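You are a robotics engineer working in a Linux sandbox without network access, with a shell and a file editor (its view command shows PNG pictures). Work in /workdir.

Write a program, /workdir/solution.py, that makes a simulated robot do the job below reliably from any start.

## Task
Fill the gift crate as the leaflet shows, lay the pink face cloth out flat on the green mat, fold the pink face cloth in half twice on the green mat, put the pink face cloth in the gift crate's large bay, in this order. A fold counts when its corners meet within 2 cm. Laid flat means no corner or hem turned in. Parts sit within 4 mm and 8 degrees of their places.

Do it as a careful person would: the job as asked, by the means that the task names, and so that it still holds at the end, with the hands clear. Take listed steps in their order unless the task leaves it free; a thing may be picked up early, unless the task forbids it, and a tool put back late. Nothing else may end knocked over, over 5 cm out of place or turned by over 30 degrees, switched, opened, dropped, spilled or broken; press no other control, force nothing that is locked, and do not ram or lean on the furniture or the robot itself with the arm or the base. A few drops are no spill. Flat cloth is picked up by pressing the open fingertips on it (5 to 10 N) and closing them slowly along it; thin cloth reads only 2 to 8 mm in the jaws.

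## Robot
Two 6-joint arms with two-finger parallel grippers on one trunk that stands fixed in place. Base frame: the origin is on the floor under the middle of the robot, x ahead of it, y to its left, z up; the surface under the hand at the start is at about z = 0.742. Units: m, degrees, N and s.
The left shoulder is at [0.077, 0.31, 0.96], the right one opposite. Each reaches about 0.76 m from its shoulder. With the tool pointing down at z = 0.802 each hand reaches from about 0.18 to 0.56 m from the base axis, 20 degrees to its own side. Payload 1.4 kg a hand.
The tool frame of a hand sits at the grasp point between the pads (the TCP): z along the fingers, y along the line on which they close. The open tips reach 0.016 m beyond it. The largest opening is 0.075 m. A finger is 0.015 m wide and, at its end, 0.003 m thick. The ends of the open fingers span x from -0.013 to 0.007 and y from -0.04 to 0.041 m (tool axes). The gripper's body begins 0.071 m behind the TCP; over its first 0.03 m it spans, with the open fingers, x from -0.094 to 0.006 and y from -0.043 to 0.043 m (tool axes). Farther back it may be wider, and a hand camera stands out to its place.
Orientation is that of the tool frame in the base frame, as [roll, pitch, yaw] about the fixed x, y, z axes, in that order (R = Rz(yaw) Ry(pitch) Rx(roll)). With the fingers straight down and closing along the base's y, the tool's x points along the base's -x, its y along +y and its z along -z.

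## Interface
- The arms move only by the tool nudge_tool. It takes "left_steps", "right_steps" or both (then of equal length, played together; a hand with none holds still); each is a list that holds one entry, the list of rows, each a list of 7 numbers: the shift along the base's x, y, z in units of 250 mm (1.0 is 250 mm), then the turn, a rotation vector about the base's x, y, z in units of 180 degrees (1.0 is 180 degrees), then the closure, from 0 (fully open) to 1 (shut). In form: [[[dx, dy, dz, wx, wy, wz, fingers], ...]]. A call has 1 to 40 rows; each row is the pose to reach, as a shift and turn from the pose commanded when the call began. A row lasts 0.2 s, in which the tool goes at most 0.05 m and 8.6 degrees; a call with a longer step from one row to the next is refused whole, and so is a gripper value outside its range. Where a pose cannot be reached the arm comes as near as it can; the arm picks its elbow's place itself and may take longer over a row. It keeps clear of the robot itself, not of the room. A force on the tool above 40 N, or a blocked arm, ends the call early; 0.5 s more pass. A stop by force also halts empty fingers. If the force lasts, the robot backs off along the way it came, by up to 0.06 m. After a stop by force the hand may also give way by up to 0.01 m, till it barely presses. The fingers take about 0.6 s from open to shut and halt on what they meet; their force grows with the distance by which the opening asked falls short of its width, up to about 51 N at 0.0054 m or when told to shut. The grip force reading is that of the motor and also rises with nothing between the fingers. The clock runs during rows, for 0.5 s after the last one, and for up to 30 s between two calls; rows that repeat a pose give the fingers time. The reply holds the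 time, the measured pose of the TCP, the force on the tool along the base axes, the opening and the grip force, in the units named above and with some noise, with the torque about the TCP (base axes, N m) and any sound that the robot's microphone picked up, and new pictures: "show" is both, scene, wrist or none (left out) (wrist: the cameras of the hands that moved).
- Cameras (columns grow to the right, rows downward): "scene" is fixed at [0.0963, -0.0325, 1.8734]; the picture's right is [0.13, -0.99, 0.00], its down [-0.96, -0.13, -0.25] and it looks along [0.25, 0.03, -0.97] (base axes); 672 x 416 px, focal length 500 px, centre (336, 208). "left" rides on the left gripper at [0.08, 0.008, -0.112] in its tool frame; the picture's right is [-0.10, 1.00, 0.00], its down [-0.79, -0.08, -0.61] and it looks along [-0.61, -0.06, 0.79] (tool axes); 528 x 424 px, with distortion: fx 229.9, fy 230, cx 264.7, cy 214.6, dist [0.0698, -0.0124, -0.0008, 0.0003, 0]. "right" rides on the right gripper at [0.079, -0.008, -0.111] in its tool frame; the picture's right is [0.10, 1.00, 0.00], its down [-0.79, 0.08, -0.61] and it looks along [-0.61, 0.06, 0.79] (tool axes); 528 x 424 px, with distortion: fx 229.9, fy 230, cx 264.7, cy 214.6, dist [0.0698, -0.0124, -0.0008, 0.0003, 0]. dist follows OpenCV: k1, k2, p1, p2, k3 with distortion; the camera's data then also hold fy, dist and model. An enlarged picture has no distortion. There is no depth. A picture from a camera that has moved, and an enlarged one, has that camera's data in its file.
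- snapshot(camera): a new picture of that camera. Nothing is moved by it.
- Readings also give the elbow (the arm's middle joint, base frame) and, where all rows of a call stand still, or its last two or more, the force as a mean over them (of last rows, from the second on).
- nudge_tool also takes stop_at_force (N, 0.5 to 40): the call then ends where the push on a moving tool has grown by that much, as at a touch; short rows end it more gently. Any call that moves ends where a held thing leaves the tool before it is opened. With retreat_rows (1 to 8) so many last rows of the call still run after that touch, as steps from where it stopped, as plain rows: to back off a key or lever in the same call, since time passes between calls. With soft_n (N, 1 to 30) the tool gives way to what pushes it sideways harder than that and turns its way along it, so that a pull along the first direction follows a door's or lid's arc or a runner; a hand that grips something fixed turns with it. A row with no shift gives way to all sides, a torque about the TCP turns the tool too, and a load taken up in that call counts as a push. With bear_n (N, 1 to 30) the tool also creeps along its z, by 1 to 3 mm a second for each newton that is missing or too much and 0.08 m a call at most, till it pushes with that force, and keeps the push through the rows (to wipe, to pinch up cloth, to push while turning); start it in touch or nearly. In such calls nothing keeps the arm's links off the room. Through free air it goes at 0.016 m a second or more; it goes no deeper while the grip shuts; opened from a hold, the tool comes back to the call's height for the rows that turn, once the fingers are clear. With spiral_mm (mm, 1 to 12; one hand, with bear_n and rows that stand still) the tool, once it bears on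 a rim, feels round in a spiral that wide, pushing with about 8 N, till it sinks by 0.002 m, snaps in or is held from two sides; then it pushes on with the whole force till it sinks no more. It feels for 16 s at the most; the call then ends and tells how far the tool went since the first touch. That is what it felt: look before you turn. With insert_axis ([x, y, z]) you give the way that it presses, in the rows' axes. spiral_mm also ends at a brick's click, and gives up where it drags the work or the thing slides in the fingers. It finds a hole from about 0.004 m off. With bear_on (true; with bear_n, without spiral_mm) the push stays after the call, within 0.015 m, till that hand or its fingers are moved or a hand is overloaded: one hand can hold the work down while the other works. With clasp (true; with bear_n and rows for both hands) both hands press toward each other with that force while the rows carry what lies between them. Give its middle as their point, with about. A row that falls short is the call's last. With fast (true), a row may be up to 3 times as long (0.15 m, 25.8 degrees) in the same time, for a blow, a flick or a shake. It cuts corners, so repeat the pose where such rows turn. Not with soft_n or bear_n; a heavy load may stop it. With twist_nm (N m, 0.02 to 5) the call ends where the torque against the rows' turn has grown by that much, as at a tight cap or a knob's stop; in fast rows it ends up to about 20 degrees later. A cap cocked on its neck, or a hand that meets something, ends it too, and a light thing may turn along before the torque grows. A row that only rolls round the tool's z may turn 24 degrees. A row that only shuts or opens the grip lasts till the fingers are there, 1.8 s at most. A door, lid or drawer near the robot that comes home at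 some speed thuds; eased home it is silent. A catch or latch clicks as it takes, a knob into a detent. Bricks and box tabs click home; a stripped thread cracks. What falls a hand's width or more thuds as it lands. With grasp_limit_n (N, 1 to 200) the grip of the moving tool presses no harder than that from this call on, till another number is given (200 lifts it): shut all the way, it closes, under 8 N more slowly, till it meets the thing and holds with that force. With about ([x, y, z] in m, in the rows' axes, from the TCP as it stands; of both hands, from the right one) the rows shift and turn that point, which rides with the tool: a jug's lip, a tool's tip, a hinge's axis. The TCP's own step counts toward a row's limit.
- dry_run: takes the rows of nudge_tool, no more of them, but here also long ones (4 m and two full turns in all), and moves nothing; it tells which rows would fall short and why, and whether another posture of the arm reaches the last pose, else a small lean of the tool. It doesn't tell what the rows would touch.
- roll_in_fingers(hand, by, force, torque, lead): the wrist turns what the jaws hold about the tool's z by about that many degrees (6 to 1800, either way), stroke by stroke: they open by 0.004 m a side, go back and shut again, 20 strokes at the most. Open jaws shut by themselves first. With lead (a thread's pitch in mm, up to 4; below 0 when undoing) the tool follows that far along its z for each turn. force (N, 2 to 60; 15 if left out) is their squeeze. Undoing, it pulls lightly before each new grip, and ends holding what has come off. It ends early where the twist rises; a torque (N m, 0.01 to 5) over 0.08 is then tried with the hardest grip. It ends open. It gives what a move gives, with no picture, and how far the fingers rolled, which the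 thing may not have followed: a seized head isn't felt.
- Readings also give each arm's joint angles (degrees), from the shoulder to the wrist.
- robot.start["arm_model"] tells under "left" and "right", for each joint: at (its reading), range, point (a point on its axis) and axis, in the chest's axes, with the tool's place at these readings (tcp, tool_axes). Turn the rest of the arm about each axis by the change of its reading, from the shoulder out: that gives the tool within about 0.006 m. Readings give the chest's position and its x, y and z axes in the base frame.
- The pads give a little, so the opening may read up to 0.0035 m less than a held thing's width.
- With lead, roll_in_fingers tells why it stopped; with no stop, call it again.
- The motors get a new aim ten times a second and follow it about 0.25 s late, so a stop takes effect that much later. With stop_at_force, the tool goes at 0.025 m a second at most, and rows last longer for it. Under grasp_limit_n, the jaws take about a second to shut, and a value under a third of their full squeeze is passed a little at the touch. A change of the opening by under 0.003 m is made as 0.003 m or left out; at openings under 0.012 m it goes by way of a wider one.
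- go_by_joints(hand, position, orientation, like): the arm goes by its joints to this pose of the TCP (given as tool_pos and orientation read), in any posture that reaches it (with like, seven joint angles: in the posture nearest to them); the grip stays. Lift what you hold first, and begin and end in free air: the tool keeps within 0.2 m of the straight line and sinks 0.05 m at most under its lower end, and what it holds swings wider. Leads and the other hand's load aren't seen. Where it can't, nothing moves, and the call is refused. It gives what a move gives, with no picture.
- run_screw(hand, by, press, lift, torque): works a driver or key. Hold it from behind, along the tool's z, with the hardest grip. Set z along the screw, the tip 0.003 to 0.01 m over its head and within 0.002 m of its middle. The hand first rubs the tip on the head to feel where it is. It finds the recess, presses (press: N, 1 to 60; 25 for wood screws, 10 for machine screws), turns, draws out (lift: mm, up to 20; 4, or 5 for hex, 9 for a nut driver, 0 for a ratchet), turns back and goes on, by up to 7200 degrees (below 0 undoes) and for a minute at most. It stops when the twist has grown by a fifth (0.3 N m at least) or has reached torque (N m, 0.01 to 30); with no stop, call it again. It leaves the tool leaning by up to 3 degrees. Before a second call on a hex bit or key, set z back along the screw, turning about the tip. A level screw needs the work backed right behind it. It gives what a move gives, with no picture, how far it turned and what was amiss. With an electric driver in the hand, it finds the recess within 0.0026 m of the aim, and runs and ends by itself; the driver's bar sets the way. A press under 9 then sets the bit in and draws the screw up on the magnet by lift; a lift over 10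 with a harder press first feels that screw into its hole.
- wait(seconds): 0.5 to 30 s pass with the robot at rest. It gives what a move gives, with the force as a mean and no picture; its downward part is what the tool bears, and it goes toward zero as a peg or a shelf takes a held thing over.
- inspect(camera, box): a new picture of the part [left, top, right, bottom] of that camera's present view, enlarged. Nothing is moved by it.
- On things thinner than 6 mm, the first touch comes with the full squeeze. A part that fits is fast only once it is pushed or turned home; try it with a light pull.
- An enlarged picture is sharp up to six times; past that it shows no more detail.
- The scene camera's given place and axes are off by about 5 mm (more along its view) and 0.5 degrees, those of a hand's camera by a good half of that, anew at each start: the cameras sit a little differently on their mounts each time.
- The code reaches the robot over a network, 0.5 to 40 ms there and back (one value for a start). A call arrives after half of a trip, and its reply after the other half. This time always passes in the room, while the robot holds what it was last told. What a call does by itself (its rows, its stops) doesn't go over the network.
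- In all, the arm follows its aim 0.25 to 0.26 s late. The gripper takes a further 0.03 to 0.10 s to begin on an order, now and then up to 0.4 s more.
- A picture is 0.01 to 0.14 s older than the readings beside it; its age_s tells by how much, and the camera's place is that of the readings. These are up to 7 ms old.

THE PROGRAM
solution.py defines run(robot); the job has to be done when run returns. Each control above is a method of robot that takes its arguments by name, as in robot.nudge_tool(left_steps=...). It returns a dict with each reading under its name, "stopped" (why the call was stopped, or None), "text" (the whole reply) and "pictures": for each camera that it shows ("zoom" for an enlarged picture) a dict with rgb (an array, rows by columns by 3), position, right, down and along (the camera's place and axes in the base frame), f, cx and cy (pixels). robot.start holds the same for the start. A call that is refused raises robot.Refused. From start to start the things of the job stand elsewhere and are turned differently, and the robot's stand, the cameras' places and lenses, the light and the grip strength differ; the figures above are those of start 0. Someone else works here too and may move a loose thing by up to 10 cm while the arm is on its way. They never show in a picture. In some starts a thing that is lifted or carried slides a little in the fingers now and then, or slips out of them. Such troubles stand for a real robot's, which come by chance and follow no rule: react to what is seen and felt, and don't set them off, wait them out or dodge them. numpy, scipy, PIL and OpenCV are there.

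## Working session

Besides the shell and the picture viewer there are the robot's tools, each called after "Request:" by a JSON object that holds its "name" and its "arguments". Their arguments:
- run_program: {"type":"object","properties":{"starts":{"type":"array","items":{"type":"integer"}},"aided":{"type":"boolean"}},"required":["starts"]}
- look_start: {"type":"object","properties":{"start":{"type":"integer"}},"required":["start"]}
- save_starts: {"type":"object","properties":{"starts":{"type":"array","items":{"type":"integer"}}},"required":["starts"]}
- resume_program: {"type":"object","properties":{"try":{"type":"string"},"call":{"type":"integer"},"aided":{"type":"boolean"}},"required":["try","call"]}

Start 0 reads:
clock: 0.0
left_tool_pos: [0.2712, 0.4456, 0.9597]
left_orientation: [179.9, -0.6, -179.5]
left_ft_force: [0.1, 0.3, -0.5]
left_torque: [0.04, -0.01, 0.02]
left_finger_gap: 0.0751
left_gripper_force: 0.0
left_joint angles: [-29.6, 5.4, 0.0, 103.7, 71.4, 90.4, -29.1]
left_elbow: [0.0989, 0.322, 1.223]
right_tool_pos: [0.3108, -0.1223, 1.0043]
right_orientation: [179.5, 0.1, -179.6]
right_ft_force: [-0.5, -0.6, 0.5]
right_torque: [0.02, 0.01, -0.02]
right_finger_gap: 0.0751
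right_gripper_force: 0.1
right_joint angles: [30.9, 16.0, 0.0, 80.7, 82.9, 89.6, 30.5]
right_elbow: [0.14, -0.2519, 1.2139]
chest position: [0.0, -0.0001, 0.9598]
chest axes: [[1.0, 0.0, 0.0], [0.0, 1.0, 0.0], [0.0, 0.0, 1.0]]
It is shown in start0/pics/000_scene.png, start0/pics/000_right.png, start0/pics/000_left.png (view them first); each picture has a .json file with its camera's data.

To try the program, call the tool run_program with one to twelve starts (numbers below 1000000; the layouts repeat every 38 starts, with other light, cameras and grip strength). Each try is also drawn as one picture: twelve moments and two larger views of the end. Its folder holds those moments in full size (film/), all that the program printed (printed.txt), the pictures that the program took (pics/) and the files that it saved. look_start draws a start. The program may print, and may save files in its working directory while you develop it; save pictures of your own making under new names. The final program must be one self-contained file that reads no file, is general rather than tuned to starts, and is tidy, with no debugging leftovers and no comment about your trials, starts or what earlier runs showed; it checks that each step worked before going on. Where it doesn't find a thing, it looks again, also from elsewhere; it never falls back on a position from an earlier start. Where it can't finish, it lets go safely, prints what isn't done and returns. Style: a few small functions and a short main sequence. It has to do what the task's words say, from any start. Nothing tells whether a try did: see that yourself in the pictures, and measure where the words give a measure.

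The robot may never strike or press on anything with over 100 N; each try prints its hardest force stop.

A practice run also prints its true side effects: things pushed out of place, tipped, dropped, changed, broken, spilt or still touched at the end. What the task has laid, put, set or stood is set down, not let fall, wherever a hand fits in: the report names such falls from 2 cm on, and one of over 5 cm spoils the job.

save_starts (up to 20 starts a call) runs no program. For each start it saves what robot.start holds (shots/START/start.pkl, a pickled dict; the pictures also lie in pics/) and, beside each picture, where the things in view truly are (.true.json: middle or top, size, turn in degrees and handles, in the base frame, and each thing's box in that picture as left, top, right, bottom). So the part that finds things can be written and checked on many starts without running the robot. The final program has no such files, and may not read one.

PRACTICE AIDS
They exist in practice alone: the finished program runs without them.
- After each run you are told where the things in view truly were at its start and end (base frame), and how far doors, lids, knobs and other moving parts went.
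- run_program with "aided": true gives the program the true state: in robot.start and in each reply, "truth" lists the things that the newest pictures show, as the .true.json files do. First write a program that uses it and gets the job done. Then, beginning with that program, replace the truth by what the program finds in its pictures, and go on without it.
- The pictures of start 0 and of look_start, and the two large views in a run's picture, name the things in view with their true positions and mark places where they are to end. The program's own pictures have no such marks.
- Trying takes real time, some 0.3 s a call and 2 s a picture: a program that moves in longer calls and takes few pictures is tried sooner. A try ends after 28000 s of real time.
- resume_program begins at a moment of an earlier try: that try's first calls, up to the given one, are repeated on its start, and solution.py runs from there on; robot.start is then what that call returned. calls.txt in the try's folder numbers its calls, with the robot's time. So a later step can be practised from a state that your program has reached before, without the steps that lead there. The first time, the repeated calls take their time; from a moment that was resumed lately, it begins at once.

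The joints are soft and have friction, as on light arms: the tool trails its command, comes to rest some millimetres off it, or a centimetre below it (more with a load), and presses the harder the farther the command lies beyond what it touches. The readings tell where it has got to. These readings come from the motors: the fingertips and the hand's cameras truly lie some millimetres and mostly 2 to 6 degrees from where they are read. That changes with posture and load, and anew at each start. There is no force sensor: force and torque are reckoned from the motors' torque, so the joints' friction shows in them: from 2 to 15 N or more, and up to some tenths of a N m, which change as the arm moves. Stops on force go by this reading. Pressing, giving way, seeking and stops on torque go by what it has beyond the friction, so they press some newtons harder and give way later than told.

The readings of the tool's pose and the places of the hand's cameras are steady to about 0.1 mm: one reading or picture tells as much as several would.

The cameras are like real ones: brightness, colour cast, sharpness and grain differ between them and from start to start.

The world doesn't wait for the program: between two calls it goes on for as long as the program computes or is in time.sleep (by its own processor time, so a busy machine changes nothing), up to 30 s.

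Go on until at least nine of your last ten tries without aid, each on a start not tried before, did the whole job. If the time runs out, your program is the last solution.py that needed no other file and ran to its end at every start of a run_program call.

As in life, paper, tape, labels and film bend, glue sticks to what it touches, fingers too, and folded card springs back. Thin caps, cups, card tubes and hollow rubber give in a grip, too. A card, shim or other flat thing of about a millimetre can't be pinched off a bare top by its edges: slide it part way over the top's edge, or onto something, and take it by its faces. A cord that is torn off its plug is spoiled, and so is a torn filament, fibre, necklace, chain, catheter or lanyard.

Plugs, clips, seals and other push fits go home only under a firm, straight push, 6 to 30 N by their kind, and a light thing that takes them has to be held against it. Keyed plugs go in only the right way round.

```bash
cd /workdir; ls -laR . | head -50; cat start0/pics/*.json; nproc; free -g; python3 -c "import cv2, numpy, scipy; print(cv2.__version__, numpy.__version__, scipy.__version__)"; pip list 2>/dev/null
```

```text
.:
total 16
drwxr-xr-x  4 agent agent 4096 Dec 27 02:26 .
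drwxr-xr-x 22 root  root  4096 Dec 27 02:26 ..
drwxr-xr-x  2 agent agent 4096 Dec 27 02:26 pics
drwxr-xr-x  3 agent agent 4096 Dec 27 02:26 start0

./pics:
total 8
drwxr-xr-x 2 agent agent 4096 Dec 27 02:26 .
drwxr-xr-x 4 agent agent 4096 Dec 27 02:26 ..

./start0:
total 12
drwxr-xr-x 3 agent agent 4096 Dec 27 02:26 .
drwxr-xr-x 4 agent agent 4096 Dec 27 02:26 ..
drwxr-xr-x 2 agent agent 4096 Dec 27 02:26 pics

./start0/pics:
total 1016
drwxr-xr-x 2 agent agent   4096 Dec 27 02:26 .
drwxr-xr-x 3 agent agent   4096 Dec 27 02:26 ..
-rw-r--r-- 1 agent agent    277 Jan  1  1970 000_left.json
-rw-r--r-- 1 agent agent 299529 Jan  1  1970 000_left.png
-rw-r--r-- 1 agent agent    277 Jan  1  1970 000_right.json
-rw-r--r-- 1 agent agent 305822 Jan  1  1970 000_right.png
-rw-r--r-- 1 agent agent    197 Jan  1  1970 000_scene.json
-rw-r--r-- 1 agent agent 406020 Jan  1  1970 000_scene.png
{"position": [0.1922, 0.4527, 1.0718], "right": [0.0887, 0.9961, 0.0009], "down": [0.7938, -0.0712, 0.6039], "along": [0.6016, -0.0528, -0.797], "f": 229.9, "cx": 264.7, "cy": 214.6, "fy": 230.0, "dist": [0.0698, -0.0124, -0.0008, 0.0003, 0], "model": "radial", "age_s": 0.055}{"position": [0.2318, -0.1312, 1.1144], "right": [-0.1051, 0.9945, 0.0088], "down": [0.7852, 0.0775, 0.6144], "along": [0.6103, 0.0715, -0.789], "f": 229.9, "cx": 264.7, "cy": 214.6, "fy": 230.0, "dist": [0.0698, -0.0124, -0.0008, 0.0003, 0], "model": "radial", "age_s": 0.039}{"position": [0.0963, -0.0325, 1.8734], "right": [0.1315, -0.9913, 0.0], "down": [-0.9586, -0.1271, -0.2546], "along": [0.2524, 0.0335, -0.967], "f": 499.8, "cx": 336.0, "cy": 208.0, "age_s": 0.11}2
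               total        used        free      shared  buff/cache   available
Mem:               3           0           3           0           0           3
Swap:              0           0           0
4.12.0 2.3.5 1.16.1
```

View /workdir/start0/pics/000_scene.png

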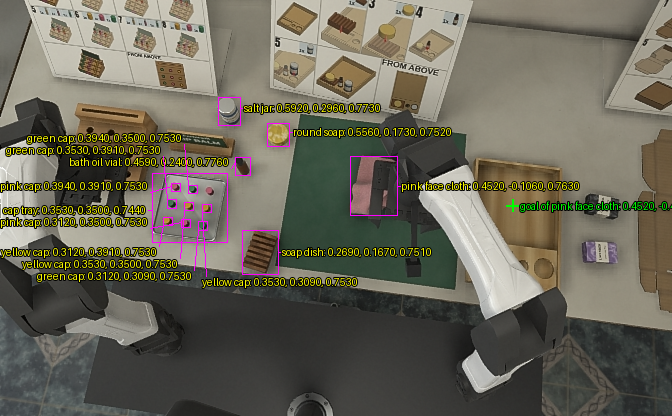

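View /workdir/start0/pics/000_right.png

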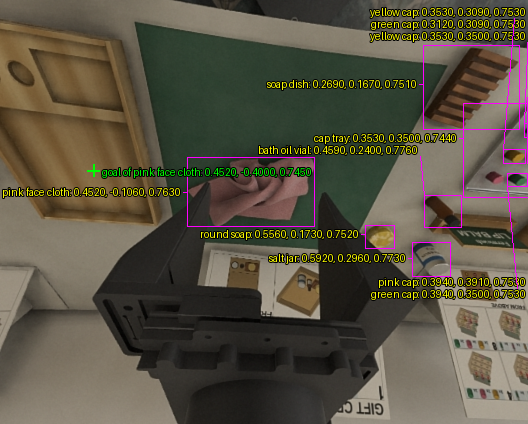

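View /workdir/start0/pics/000_left.png

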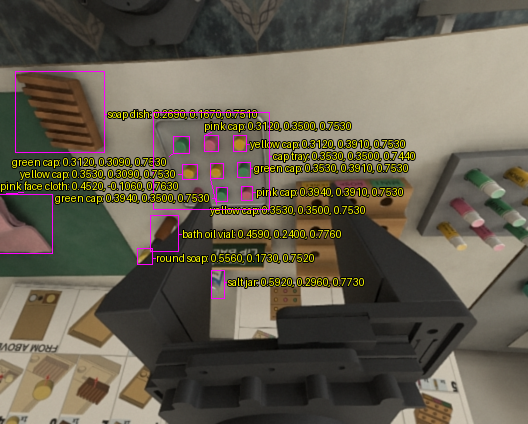

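Request:
{"name": "save_starts", "arguments": {"starts": [0,1,2,3,4,5,6,7,8,9,10,11,12,13,14,15,16,17,18,19]}}

```text
shots/0: start.pkl, pics/000_scene.true.json, pics/000_right.true.json, pics/000_left.true.json
shots/1: start.pkl, pics/000_scene.true.json, pics/000_right.true.json, pics/000_left.true.json
shots/2: start.pkl, pics/000_scene.true.json, pics/000_right.true.json, pics/000_left.true.json
shots/3: start.pkl, pics/000_scene.true.json, pics/000_right.true.json, pics/000_left.true.json
shots/4: start.pkl, pics/000_scene.true.json, pics/000_right.true.json, pics/000_left.true.json
shots/5: start.pkl, pics/000_scene.true.json, pics/000_right.true.json, pics/000_left.true.json
shots/6: start.pkl, pics/000_scene.true.json, pics/000_right.true.json, pics/000_left.true.json
shots/7: start.pkl, pics/000_scene.true.json, pics/000_right.true.json, pics/000_left.true.json
shots/8: start.pkl, pics/000_scene.true.json, pics/000_right.true.json, pics/000_left.true.json
shots/9: start.pkl, pics/000_scene.true.json, pics/000_right.true.json, pics/000_left.true.json
shots/10: start.pkl, pics/000_scene.true.json, pics/000_right.true.json, pics/000_left.true.json
shots/11: start.pkl, pics/000_scene.true.json, pics/000_right.true.json, pics/000_left.true.json
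shots/12: start.pkl, pics/000_scene.true.json, pics/000_right.true.json, pics/000_left.true.json
shots/13: start.pkl, pics/000_scene.true.json, pics/000_right.true.json, pics/000_left.true.json
shots/14: start.pkl, pics/000_scene.true.json, pics/000_right.true.json, pics/000_left.true.json
shots/15: start.pkl, pics/000_scene.true.json, pics/000_right.true.json, pics/000_left.true.json
shots/16: start.pkl, pics/000_scene.true.json, pics/000_right.true.json, pics/000_left.true.json
shots/17: start.pkl, pics/000_scene.true.json, pics/000_right.true.json, pics/000_left.true.json
shots/18: start.pkl, pics/000_scene.true.json, pics/000_right.true.json, pics/000_left.true.json
shots/19: start.pkl, pics/000_scene.true.json, pics/000_right.true.json, pics/000_left.true.json
```

Request:
{"name": "look_start", "arguments": {"start": 1}}

```text
clock: 0.0
left_tool_pos: [0.3619, 0.3469, 0.9607]
left_orientation: [-179.6, 0.6, 179.4]
left_ft_force: [-0.5, 0.3, -0.5]
left_torque: [-0.01, -0.04, -0.02]
left_finger_gap: 0.0749
left_gripper_force: 0.0
left_joint angles: [-7.8, 16.5, 0.0, 89.9, 73.1, 89.5, -8.4]
left_elbow: [0.154, 0.3131, 1.2129]
right_tool_pos: [0.2727, -0.0096, 0.9612]
right_orientation: [179.6, 0.0, -179.4]
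right_ft_force: [0.1, -0.2, 0.1]
right_torque: [0.0, 0.0, 0.02]
right_finger_gap: 0.0749
right_gripper_force: 0.0
right_joint angles: [48.4, 25.6, 0.0, 77.3, 76.7, 89.7, 47.9]
right_elbow: [0.149, -0.1999, 1.1979]
chest position: [-0.0001, 0.0, 0.9599]
chest axes: [[1.0, 0.0, 0.0], [0.0, 1.0, 0.0], [0.0, 0.0, 1.0]]
pictures: runs/002_start1/pics/000_scene.png, runs/002_start1/pics/000_right.png, runs/002_start1/pics/000_left.png
```

```bash
cd /workdir; ls; ls shots/0 shots/0/pics; cat shots/0/pics/000_scene.true.json; python3 -c "
import pickle
d=pickle.load(open('shots/0/start.pkl','rb'))
for k,v in d.items():
    if k!='pictures': print(k,':',v)
for k,v in d['pictures'].items(): print(k,{a:(b if a!='rgb' else b.shape) for a,b in v.items()})
"
```

```text
pics
runs
shots
start0
shots/0:
pics
start.pkl

shots/0/pics:
000_left.json
000_left.png
000_left.true.json
000_right.json
000_right.png
000_right.true.json
000_scene.json
000_scene.png
000_scene.true.json
{"time_s": 0.0, "things": [{"name": "soap dish", "centre": [0.269, 0.167, 0.751], "size": [0.085, 0.056, 0.023], "yaw": 171.0, "tilt": 0, "foot_top_z": [0.74, 0.763], "box": [242, 230, 278, 274]}, {"name": "round soap", "centre": [0.556, 0.173, 0.752], "size": [0.052, 0.052, 0.024], "yaw": 39.0, "tilt": 0, "foot_top_z": [0.74, 0.764], "box": [267, 123, 289, 146]}, {"name": "bath oil vial", "centre": [0.459, 0.24, 0.776], "size": [0.024, 0.024, 0.072], "yaw": 99.0, "tilt": 0, "foot_top_z": [0.74, 0.812], "box": [235, 157, 250, 175]}, {"name": "salt jar", "centre": [0.592, 0.296, 0.773], "size": [0.042, 0.042, 0.066], "yaw": -76.0, "tilt": 0, "foot_top_z": [0.74, 0.806], "box": [218, 97, 240, 125]}, {"name": "pink face cloth", "centre": [0.452, -0.106, 0.763], "corners": [[0.386, -0.025, 0.765], [0.478, -0.242, 0.745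], [0.518, -0.208, 0.75], [0.531, -0.034, 0.746]], "top_z": 0.799, "own_corners": [[0.458, -0.034, 0.746], [0.4, -0.115, 0.745], [0.478, -0.242, 0.745], [0.531, -0.034, 0.746]], "lies_open": 0.34, "box": [350, 156, 397, 215]}, {"name": "green mat", "top": [0.433, -0.075, 0.742], "size": [0.406, 0.376], "yaw": 90.0}, {"name": "gift crate's large bay", "top": [0.452, -0.4, 0.745], "size": [0.188, 0.19], "yaw": 90.0}, {"name": "yellow cap", "centre": [0.312, 0.391, 0.753], "size": [0.016, 0.016, 0.018], "yaw": -90.0, "tilt": 0, "foot_top_z": [0.744, 0.762], "box": [163, 217, 172, 225]}, {"name": "green cap", "centre": [0.353, 0.391, 0.753], "size": [0.016, 0.016, 0.018], "yaw": -90.0, "tilt": 0, "foot_top_z": [0.744, 0.762], "box": [167, 199, 176, 208]}, {"name": "pink cap", "centre": [0.312, 0.35, 0.753], "size": [0.016, 0.016, 0.018], "yaw": -90.0, "tilt": 0, "foot_top_z": [0.744, 0.762], "box": [181, 219, 190, 227]}, {"name": "yellow cap", "centre": [0.353, 0.35, 0.753], "size": [0.016, 0.016, 0.018], "yaw": -90.0, "tilt": 0, "foot_top_z": [0.744, 0.762], "box": [184, 202, 193, 210]}, {"name": "pink cap", "centre": [0.394, 0.391, 0.753], "size": [0.016, 0.016, 0.018], "yaw": -90.0, "tilt": 0, "foot_top_z": [0.744, 0.762], "box": [171, 183, 180, 191]}, {"name": "green cap", "centre": [0.312, 0.309, 0.753], "size": [0.016, 0.016, 0.018], "yaw": -90.0, "tilt": 0, "foot_top_z": [0.744, 0.762], "box": [198, 221, 207, 230]}, {"name": "cap tray", "centre": [0.353, 0.35, 0.744], "size": [0.15, 0.15, 0.009], "yaw": -90.0, "tilt": 0, "foot_top_z": [0.74, 0.749], "box": [152, 173, 227, 242]}, {"name": "green cap", "centre": [0.394, 0.35, 0.753], "size": [0.016, 0.016, 0.018], "yaw": -90.0, "tilt": 0, "foot_top_z": [0.744, 0.762], "box": [188, 185, 197, 193]}, {"name": "yellow cap",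 "centre": [0.353, 0.309, 0.753], "size": [0.016, 0.016, 0.018], "yaw": -90.0, "tilt": 0, "foot_top_z": [0.744, 0.762], "box": [202, 204, 211, 212]}]}stopped : None
text : clock: 0.0
left_tool_pos: [0.2712, 0.4456, 0.9597]
left_orientation: [179.9, -0.6, -179.5]
left_ft_force: [0.1, 0.3, -0.5]
left_torque: [0.04, -0.01, 0.02]
left_finger_gap: 0.0751
left_gripper_force: 0.0
left_joint angles: [-29.6, 5.4, 0.0, 103.7, 71.4, 90.4, -29.1]
left_elbow: [0.0989, 0.322, 1.223]
right_tool_pos: [0.3108, -0.1223, 1.0043]
right_orientation: [179.5, 0.1, -179.6]
right_ft_force: [-0.5, -0.6, 0.5]
right_torque: [0.02, 0.01, -0.02]
right_finger_gap: 0.0751
right_gripper_force: 0.1
right_joint angles: [30.9, 16.0, 0.0, 80.7, 82.9, 89.6, 30.5]
right_elbow: [0.14, -0.2519, 1.2139]
chest position: [0.0, -0.0001, 0.9598]
chest axes: [[1.0, 0.0, 0.0], [0.0, 1.0, 0.0], [0.0, 0.0, 1.0]]
clock : 0.0
left_tool_pos : [0.2712, 0.4456, 0.9597]
left_orientation : [179.9, -0.6, -179.5]
left_ft_force : [0.1, 0.3, -0.5]
left_torque : [0.04, -0.01, 0.02]
left_finger_gap : 0.0751
left_gripper_force : 0.0
left_joint angles : [-29.6, 5.4, 0.0, 103.7, 71.4, 90.4, -29.1]
left_elbow : [0.0989, 0.322, 1.223]
right_tool_pos : [0.3108, -0.1223, 1.0043]
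right_orientation : [179.5, 0.1, -179.6]
right_ft_force : [-0.5, -0.6, 0.5]
right_torque : [0.02, 0.01, -0.02]
right_finger_gap : 0.0751
right_gripper_force : 0.1
right_joint angles : [30.9, 16.0, 0.0, 80.7, 82.9, 89.6, 30.5]
right_elbow : [0.14, -0.2519, 1.2139]
chest position : [0.0, -0.0001, 0.9598]
chest axes : [[1.0, 0.0, 0.0], [0.0, 1.0, 0.0], [0.0, 0.0, 1.0]]
arm_model : {'left': {'at': [-29.58, 5.41, 0.0, 103.67, 71.39, 90.36, -29.08], 'range': [[-148.0, 173.0], [-88.0, 118.0], [0.0, 0.0], [2.0, 175.0], [-88.0, 88.0], [2.0, 178.0], [-118.0, 118.0]], 'point': [[0.06, 0.3, -0.0409], [0.0774, 0.3099, 0.0], [0.0774, 0.3099, 0.0], [0.0991, 0.3221, 0.2628], [0.3175, 0.4461, 0.2394], [0.3513, 0.4654, 0.1651], [0.3166, 0.4459, 0.1301]], 'axis': [[0.0, 0.0, -1.0], [-0.4937, 0.8696, 0.0], [0.0, 0.0, 0.0], [-0.4937, 0.8696, 0.0], [-0.4937, 0.8696, 0.0], [0.8696, 0.4937, -0.0083], [0.0103, -0.0014, 0.9999]], 'slides': [False, False, False, False, False, False, False], 'tcp': [0.2712, 0.4457, -0.0004], 'tool_axes': [[-0.9999, -0.0087, 0.0103], [-0.0087, 1.0, 0.0014], [-0.0103, 0.0014, -0.9999]]}, 'right': {'at': [30.94, 16.0, 0.0, 80.72, 82.92, 89.65, 30.52], 'range': [[-148.0, 173.0], [-88.0, 118.0], [0.0, 0.0], [2.0, 175.0], [-88.0, 88.0], [2.0, 178.0], [-118.0, 118.0]], 'point': [[0.06, -0.3, -0.0409], [0.0771, -0.2897, 0.0], [0.0771, -0.2897, 0.0], [0.1396, -0.2523, 0.2538], [0.3543, -0.1236, 0.2847], [0.3886, -0.103, 0.2109], [0.3548, -0.123, 0.1754]], 'axis': [[0.0, 0.0, 1.0], [-0.5142, 0.8577, 0.0], [0.0, 0.0, 0.0], [-0.5142, 0.8577, 0.0], [-0.5142, 0.8577, 0.0], [-0.8577, -0.5141, -0.0061], [0.0021, 0.0084, -1.0]], 'slides': [False, False, False, False, False, False, False], 'tcp': [0.311, -0.1223, 0.0443], 'tool_axes': [[-1.0, -0.0074, -0.0021], [-0.0074, 0.9999, 0.0084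], [0.0021, 0.0084, -1.0]]}}
scene {'position': array([ 0.0963, -0.0325,  1.8734]), 'right': array([ 0.1315, -0.9913,  0.    ]), 'down': array([-0.9586, -0.1271, -0.2546]), 'along': array([ 0.2524,  0.0335, -0.967 ]), 'f': 499.8, 'cx': 336.0, 'cy': 208.0, 'age_s': 0.11, 'rgb': (416, 672, 3)}
right {'position': array([ 0.2318, -0.1312,  1.1144]), 'right': array([-0.1051,  0.9945,  0.0088]), 'down': array([0.7852, 0.0775, 0.6144]), 'along': array([ 0.6103,  0.0715, -0.789 ]), 'f': 229.9, 'cx': 264.7, 'cy': 214.6, 'fy': 230.0, 'dist': array([ 0.0698, -0.0124, -0.0008,  0.0003,  0.    ]), 'model': 'radial', 'age_s': 0.039, 'rgb': (424, 528, 3)}
left {'position': array([0.1922, 0.4527, 1.0718]), 'right': array([8.870e-02, 9.961e-01, 9.000e-04]), 'down': array([ 0.7938, -0.0712,  0.6039]), 'along': array([ 0.6016, -0.0528, -0.797 ]), 'f': 229.9, 'cx': 264.7, 'cy': 214.6, 'fy': 230.0, 'dist': array([ 0.0698, -0.0124, -0.0008,  0.0003,  0.    ]), 'model': 'radial', 'age_s': 0.055, 'rgb': (424, 528, 3)}
```

View /workdir/runs/002_start1/pics/000_scene.png

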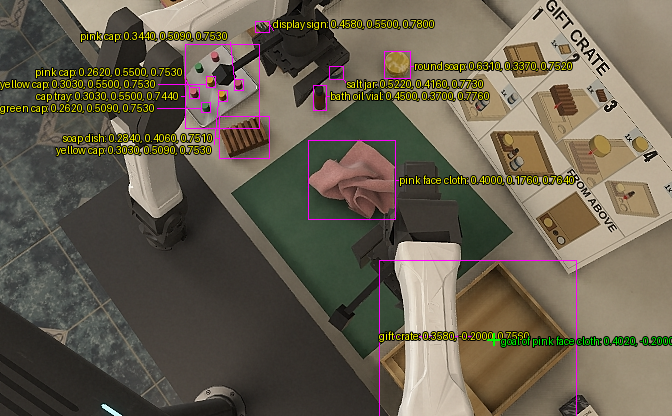

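Request:
{"name": "save_starts", "arguments": {"starts": [20,21,22,23,24,25,26,27,28,29,30,31,32,33,34,35,36,37]}}

```text
shots/20: start.pkl, pics/000_scene.true.json, pics/000_right.true.json, pics/000_left.true.json
shots/21: start.pkl, pics/000_scene.true.json, pics/000_right.true.json, pics/000_left.true.json
shots/22: start.pkl, pics/000_scene.true.json, pics/000_right.true.json, pics/000_left.true.json
shots/23: start.pkl, pics/000_scene.true.json, pics/000_right.true.json, pics/000_left.true.json
shots/24: start.pkl, pics/000_scene.true.json, pics/000_right.true.json, pics/000_left.true.json
shots/25: start.pkl, pics/000_scene.true.json, pics/000_right.true.json, pics/000_left.true.json
shots/26: start.pkl, pics/000_scene.true.json, pics/000_right.true.json, pics/000_left.true.json
shots/27: start.pkl, pics/000_scene.true.json, pics/000_right.true.json, pics/000_left.true.json
shots/28: start.pkl, pics/000_scene.true.json, pics/000_right.true.json, pics/000_left.true.json
shots/29: start.pkl, pics/000_scene.true.json, pics/000_right.true.json, pics/000_left.true.json
shots/30: start.pkl, pics/000_scene.true.json, pics/000_right.true.json, pics/000_left.true.json
shots/31: start.pkl, pics/000_scene.true.json, pics/000_right.true.json, pics/000_left.true.json
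shots/32: start.pkl, pics/000_scene.true.json, pics/000_right.true.json, pics/000_left.true.json
shots/33: start.pkl, pics/000_scene.true.json, pics/000_right.true.json, pics/000_left.true.json
shots/34: start.pkl, pics/000_scene.true.json, pics/000_right.true.json, pics/000_left.true.json
shots/35: start.pkl, pics/000_scene.true.json, pics/000_right.true.json, pics/000_left.true.json
shots/36: start.pkl, pics/000_scene.true.json, pics/000_right.true.json, pics/000_left.true.json
shots/37: start.pkl, pics/000_scene.true.json, pics/000_right.true.json, pics/000_left.true.json
```

```bash
cd /workdir; mkdir -p tmp; cat > tmp/mont.py <<'E'
import pickle, cv2, numpy as np, sys
def load(s): return pickle.load(open(f'/workdir/shots/{s}/start.pkl','rb'))
for k in range(0,38,6):
    ims=[]
    for s in range(k,k+6):
        try: im=load(s)['pictures']['scene']['rgb'][:,:,::-1].copy()
        except Exception as e: im=np.zeros((416,672,3),np.uint8)
        cv2.putText(im,str(s),(5,25),0,0.9,(0,255,255),2); ims.append(im)
    cv2.imwrite(f'/workdir/tmp/m{k}.png',np.vstack([np.hstack(ims[i:i+2]) for i in (0,2,4)]))
E
python3 tmp/mont.py
```

```text
(no output)
```

View /workdir/tmp/m0.png

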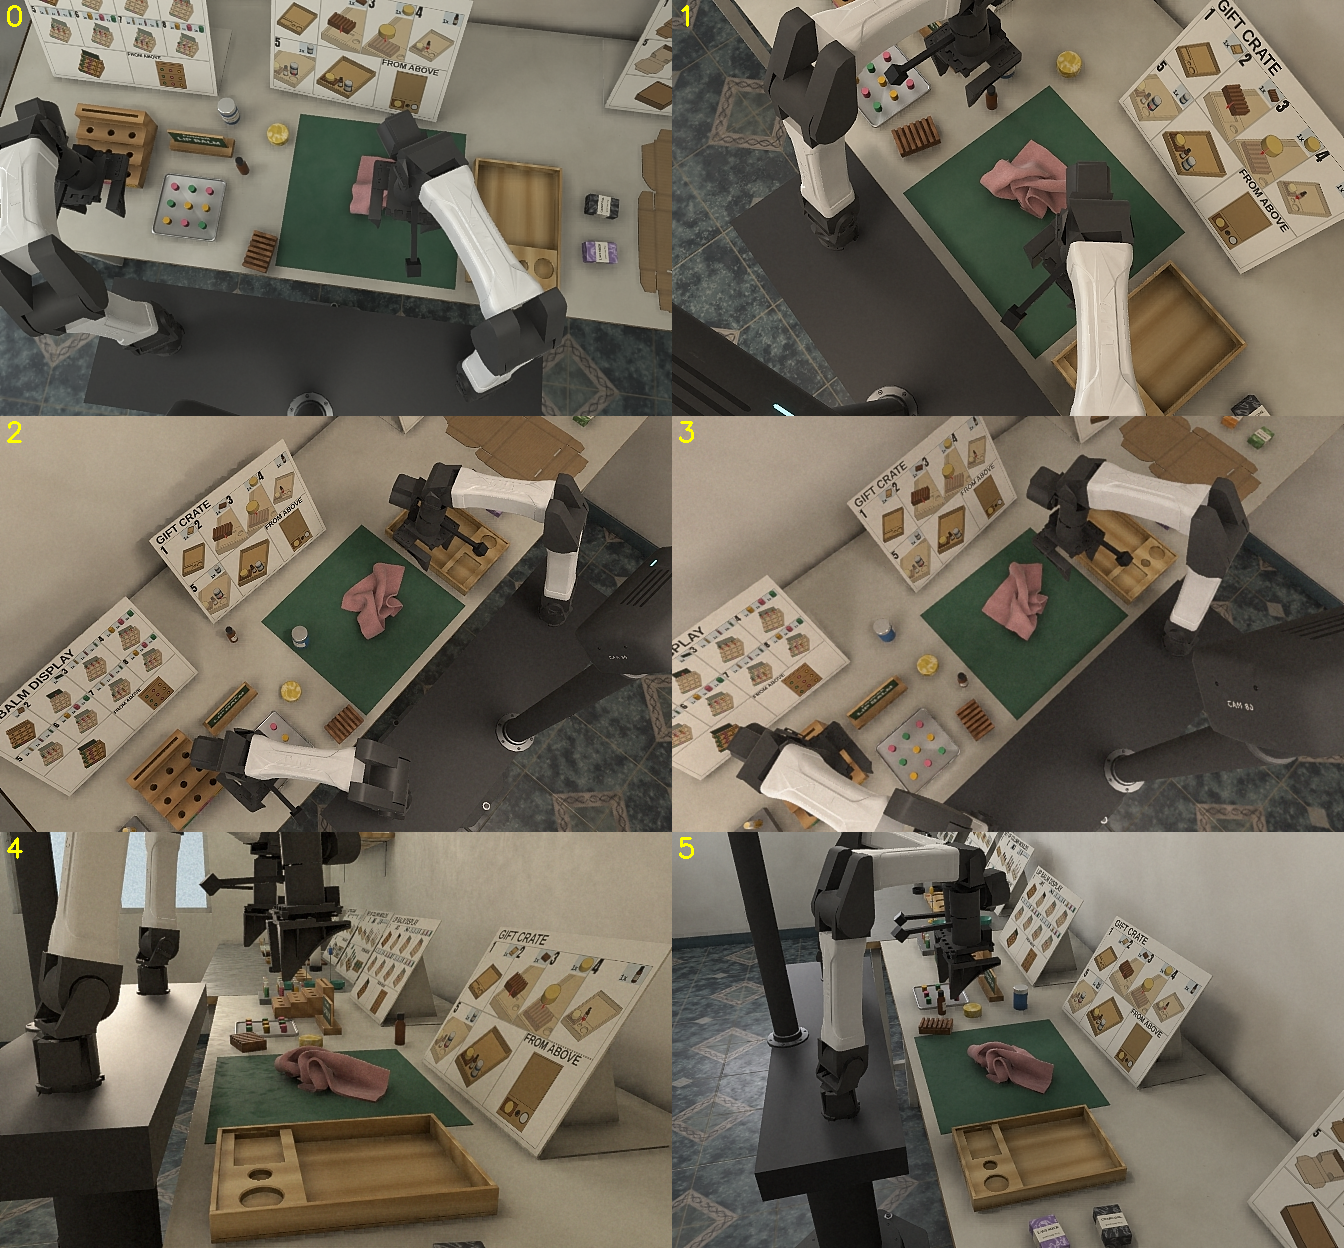

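View /workdir/tmp/m6.png

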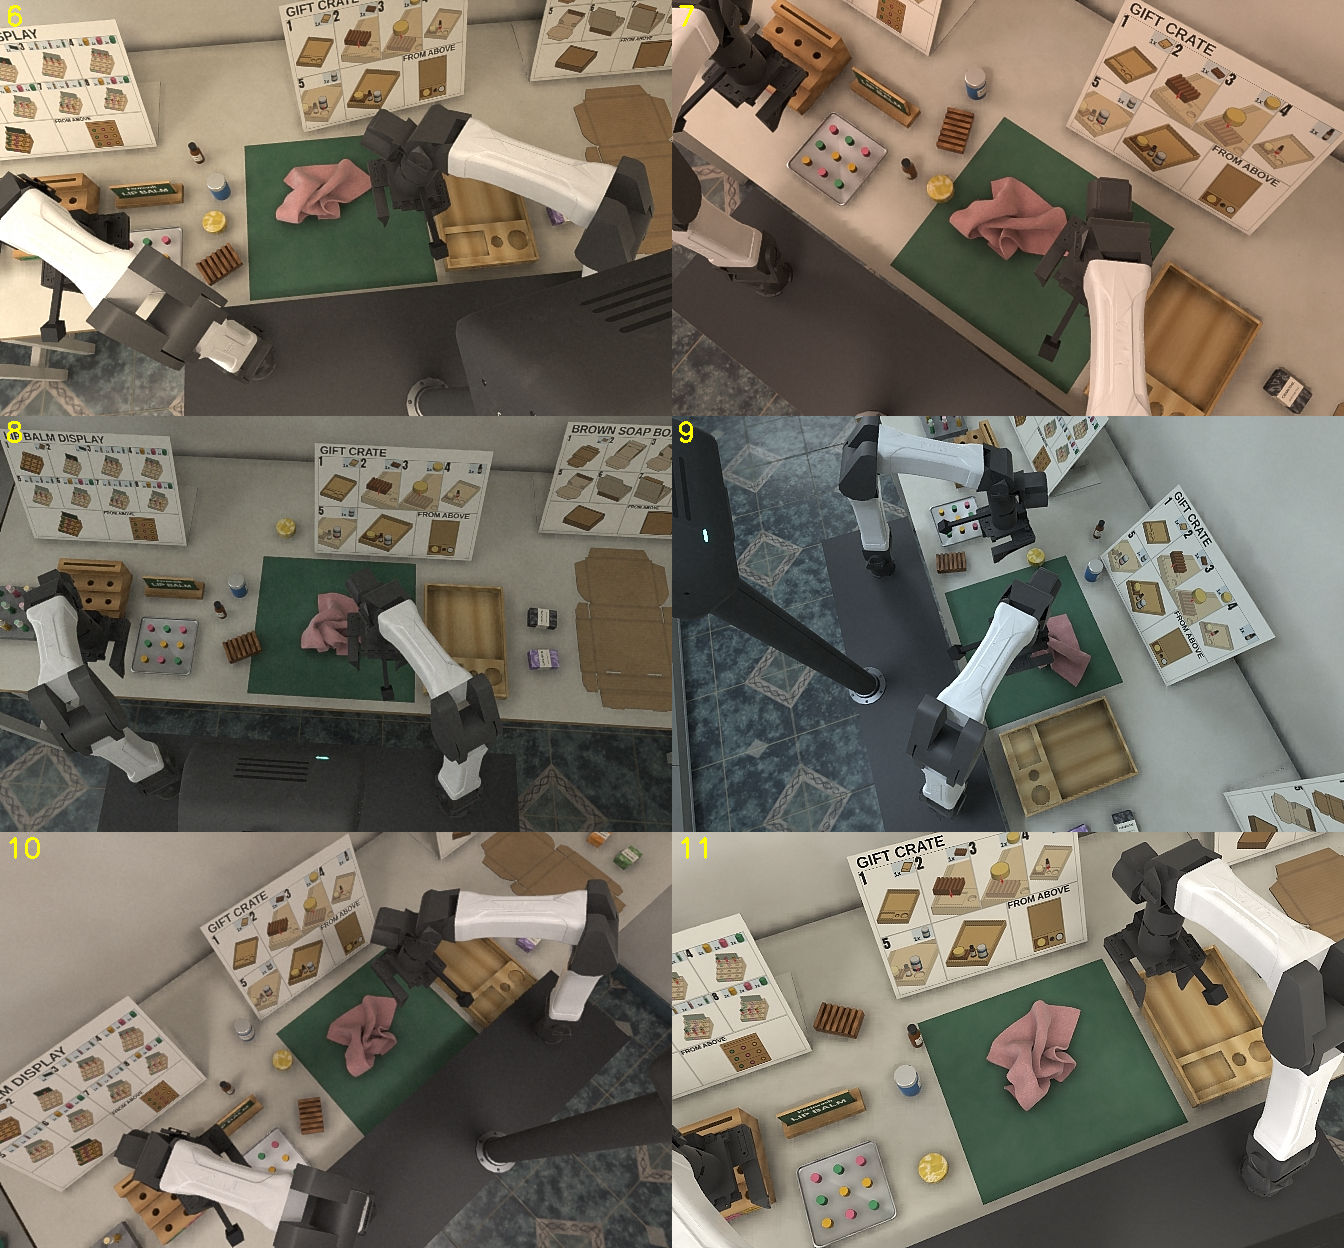

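```bash
cd /workdir; cat > tmp/tab.py <<'E'
import pickle, json, numpy as np
np.set_printoptions(precision=3,suppress=True,linewidth=200)
for s in range(38):
    d=pickle.load(open(f'shots/{s}/start.pkl','rb'))
    T={}
    for c in ('scene','left','right'):
        for t in json.load(open(f'shots/{s}/pics/000_{c}.true.json'))['things']: T[t['name']]=t
    p=d['pictures']['scene']
    def g(n):
        t=T.get(n)
        if not t: return '      -      '
        c=t.get('centre',t.get('top'))
        return f"{c[0]:.3f},{c[1]:6.3f}"+(f"/{t['yaw']:4.0f}" if n in('soap dish','green mat',"gift crate's large bay") else '')
    m=T['green mat']
    print(s, 'cam',p['position'].round(2),int(p['f']),p['rgb'].shape[:2],'mat',g('green mat'),m['top'][2],'bay',g("gift crate's large bay"),'dish',g('soap dish'),'soap',g('round soap'),'vial',g('bath oil vial'),'jar',g('salt jar'),'open',T['pink face cloth']['lies_open'] if 'pink face cloth' in T else None)
    for n in ('gift crate',):
        if n in T and s<8: print('    ',T[n])
E
python3 tmp/tab.py
```

```text
0 cam [ 0.1  -0.03  1.87] 499 (416, 672) mat 0.433,-0.075/  90 0.742 bay 0.452,-0.400/  90 dish 0.269, 0.167/ 171 soap 0.556, 0.173 vial 0.459, 0.240 jar 0.592, 0.296 open 0.34
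1 cam [ 0.14 -0.07  1.82] 571 (416, 672) mat 0.383, 0.125/  90 0.742 bay 0.402,-0.200/  90 dish 0.284, 0.406/ 164 soap 0.631, 0.337 vial 0.450, 0.370 jar 0.522, 0.416 open 0.32
     {'name': 'gift crate', 'centre': [0.358, -0.2, 0.756], 'size': [0.2, 0.29, 0.032], 'yaw': -90.0, 'tilt': 0, 'foot_top_z': [0.74, 0.772], 'box': [-12, -7, 202, 241]}
2 cam [0.1  0.44 2.13] 557 (416, 672) mat 0.433,-0.025/  90 0.742 bay 0.452,-0.350/  90 dish 0.269, 0.235/ -95 soap 0.424, 0.265 vial 0.642, 0.263 jar 0.502, 0.147 open 0.33
3 cam [0.08 0.22 1.82] 438 (416, 672) mat 0.383,-0.125/  90 0.742 bay 0.402,-0.450/  90 dish 0.263, 0.154/  -5 soap 0.446, 0.151 vial 0.353, 0.114 jar 0.586, 0.176 open 0.35
4 cam [ 0.25 -0.92  1.06] 539 (416, 672) mat 0.383,-0.025/  90 0.742 bay 0.402,-0.350/  90 dish 0.257, 0.253/ 109 soap 0.393, 0.225 vial 0.593, 0.218 jar 0.742, 0.125 open 0.34
5 cam [ 0.12 -1.2   1.51] 571 (416, 672) mat 0.433,-0.075/  90 0.742 bay 0.452,-0.400/  90 dish 0.307, 0.153/ -20 soap 0.422, 0.217 vial 0.338, 0.242 jar 0.566, 0.221 open 0.34
6 cam [-0.02  0.17  1.77] 473 (416, 672) mat 0.383, 0.125/  90 0.742 bay 0.402,-0.200/  90 dish 0.278, 0.391/ 120 soap 0.375, 0.400 vial 0.546, 0.437 jar 0.454, 0.386 open 0.34
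7 cam [ 0.17 -0.11  1.84] 571 (416, 672) mat 0.383,-0.025/  90 0.742 bay 0.402,-0.350/  90 dish 0.486, 0.240/  21 soap 0.370, 0.189 vial 0.363, 0.259 jar 0.586, 0.260 open 0.34
8 cam [-0.04 -0.07  2.1 ] 571 (416, 672) mat 0.483,-0.025/  90 0.742 bay 0.502,-0.350/  90 dish 0.407, 0.204/ 116 soap 0.756, 0.125 vial 0.496, 0.268 jar 0.567, 0.231 open 0.38
9 cam [ 0.2  -0.29  1.81] 405 (416, 672) mat 0.383, 0.025/  90 0.742 bay 0.402,-0.300/  90 dish 0.240, 0.313/ -13 soap 0.482, 0.246 vial 0.689, 0.262 jar 0.618, 0.141 open 0.34
10 cam [0.12 0.3  1.8 ] 420 (416, 672) mat 0.333,-0.025/  90 0.742 bay 0.352,-0.350/  90 dish 0.291, 0.248/ 147 soap 0.449, 0.213 vial 0.478, 0.363 jar 0.572, 0.238 open 0.37
11 cam [0.06 0.14 1.8 ] 571 (416, 672) mat 0.383,-0.075/  90 0.742 bay 0.402,-0.400/  90 dish 0.631, 0.273/  56 soap 0.284, 0.191 vial 0.533, 0.142 jar 0.451, 0.182 open 0.36
12 cam [ 0.18 -0.18  1.84] 409 (416, 672) mat 0.383,-0.025/  90 0.742 bay 0.402,-0.350/  90 dish 0.275, 0.247/  21 soap 0.651, 0.205 vial 0.527, 0.211 jar 0.371, 0.213 open 0.35
13 cam [-0.27 -0.59  1.89] 571 (416, 672) mat 0.333, 0.075/  90 0.742 bay 0.352,-0.250/  90 dish 0.196, 0.313/ 130 soap 0.330, 0.342 vial 0.426, 0.308 jar 0.512, 0.381 open 0.34
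14 cam [ 0.26 -0.4   1.74] 463 (416, 672) mat 0.433,-0.025/  90 0.742 bay 0.452,-0.350/  90 dish 0.356, 0.192/  -3 soap 0.636, 0.268 vial 0.466, 0.240 jar 0.329, 0.283 open 0.34
15 cam [-0.05  0.04  2.13] 571 (416, 672) mat 0.383, 0.075/  90 0.742 bay 0.402,-0.250/  90 dish 0.303, 0.295/ -50 soap 0.630, 0.281 vial 0.394, 0.346 jar 0.499, 0.351 open 0.32
16 cam [ 0.13 -0.02  1.83] 536 (416, 672) mat 0.383, 0.075/  90 0.742 bay 0.402,-0.250/  90 dish 0.254, 0.334/   3 soap 0.373, 0.334 vial 0.565, 0.344 jar 0.471, 0.368 open 0.33
17 cam [ 0.26 -0.01  1.87] 447 (416, 672) mat 0.483,-0.075/  90 0.742 bay 0.502,-0.400/  90 dish 0.352, 0.176/  83 soap 0.468, 0.210 vial 0.755, 0.208 jar 0.564, 0.199 open 0.35
18 cam [-0.   -0.31  2.06] 571 (416, 672) mat 0.383, 0.075/  90 0.742 bay 0.402,-0.250/  90 dish 0.285, 0.319/ -90 soap 0.373, 0.355 vial 0.442, 0.358 jar 0.548, 0.420 open 0.34Traceback (most recent call last):
  File "/workdir/tmp/tab.py", line 14, in <module>
    m=T['green mat']
      ~^^^^^^^^^^^^^
KeyError: 'green mat'
```

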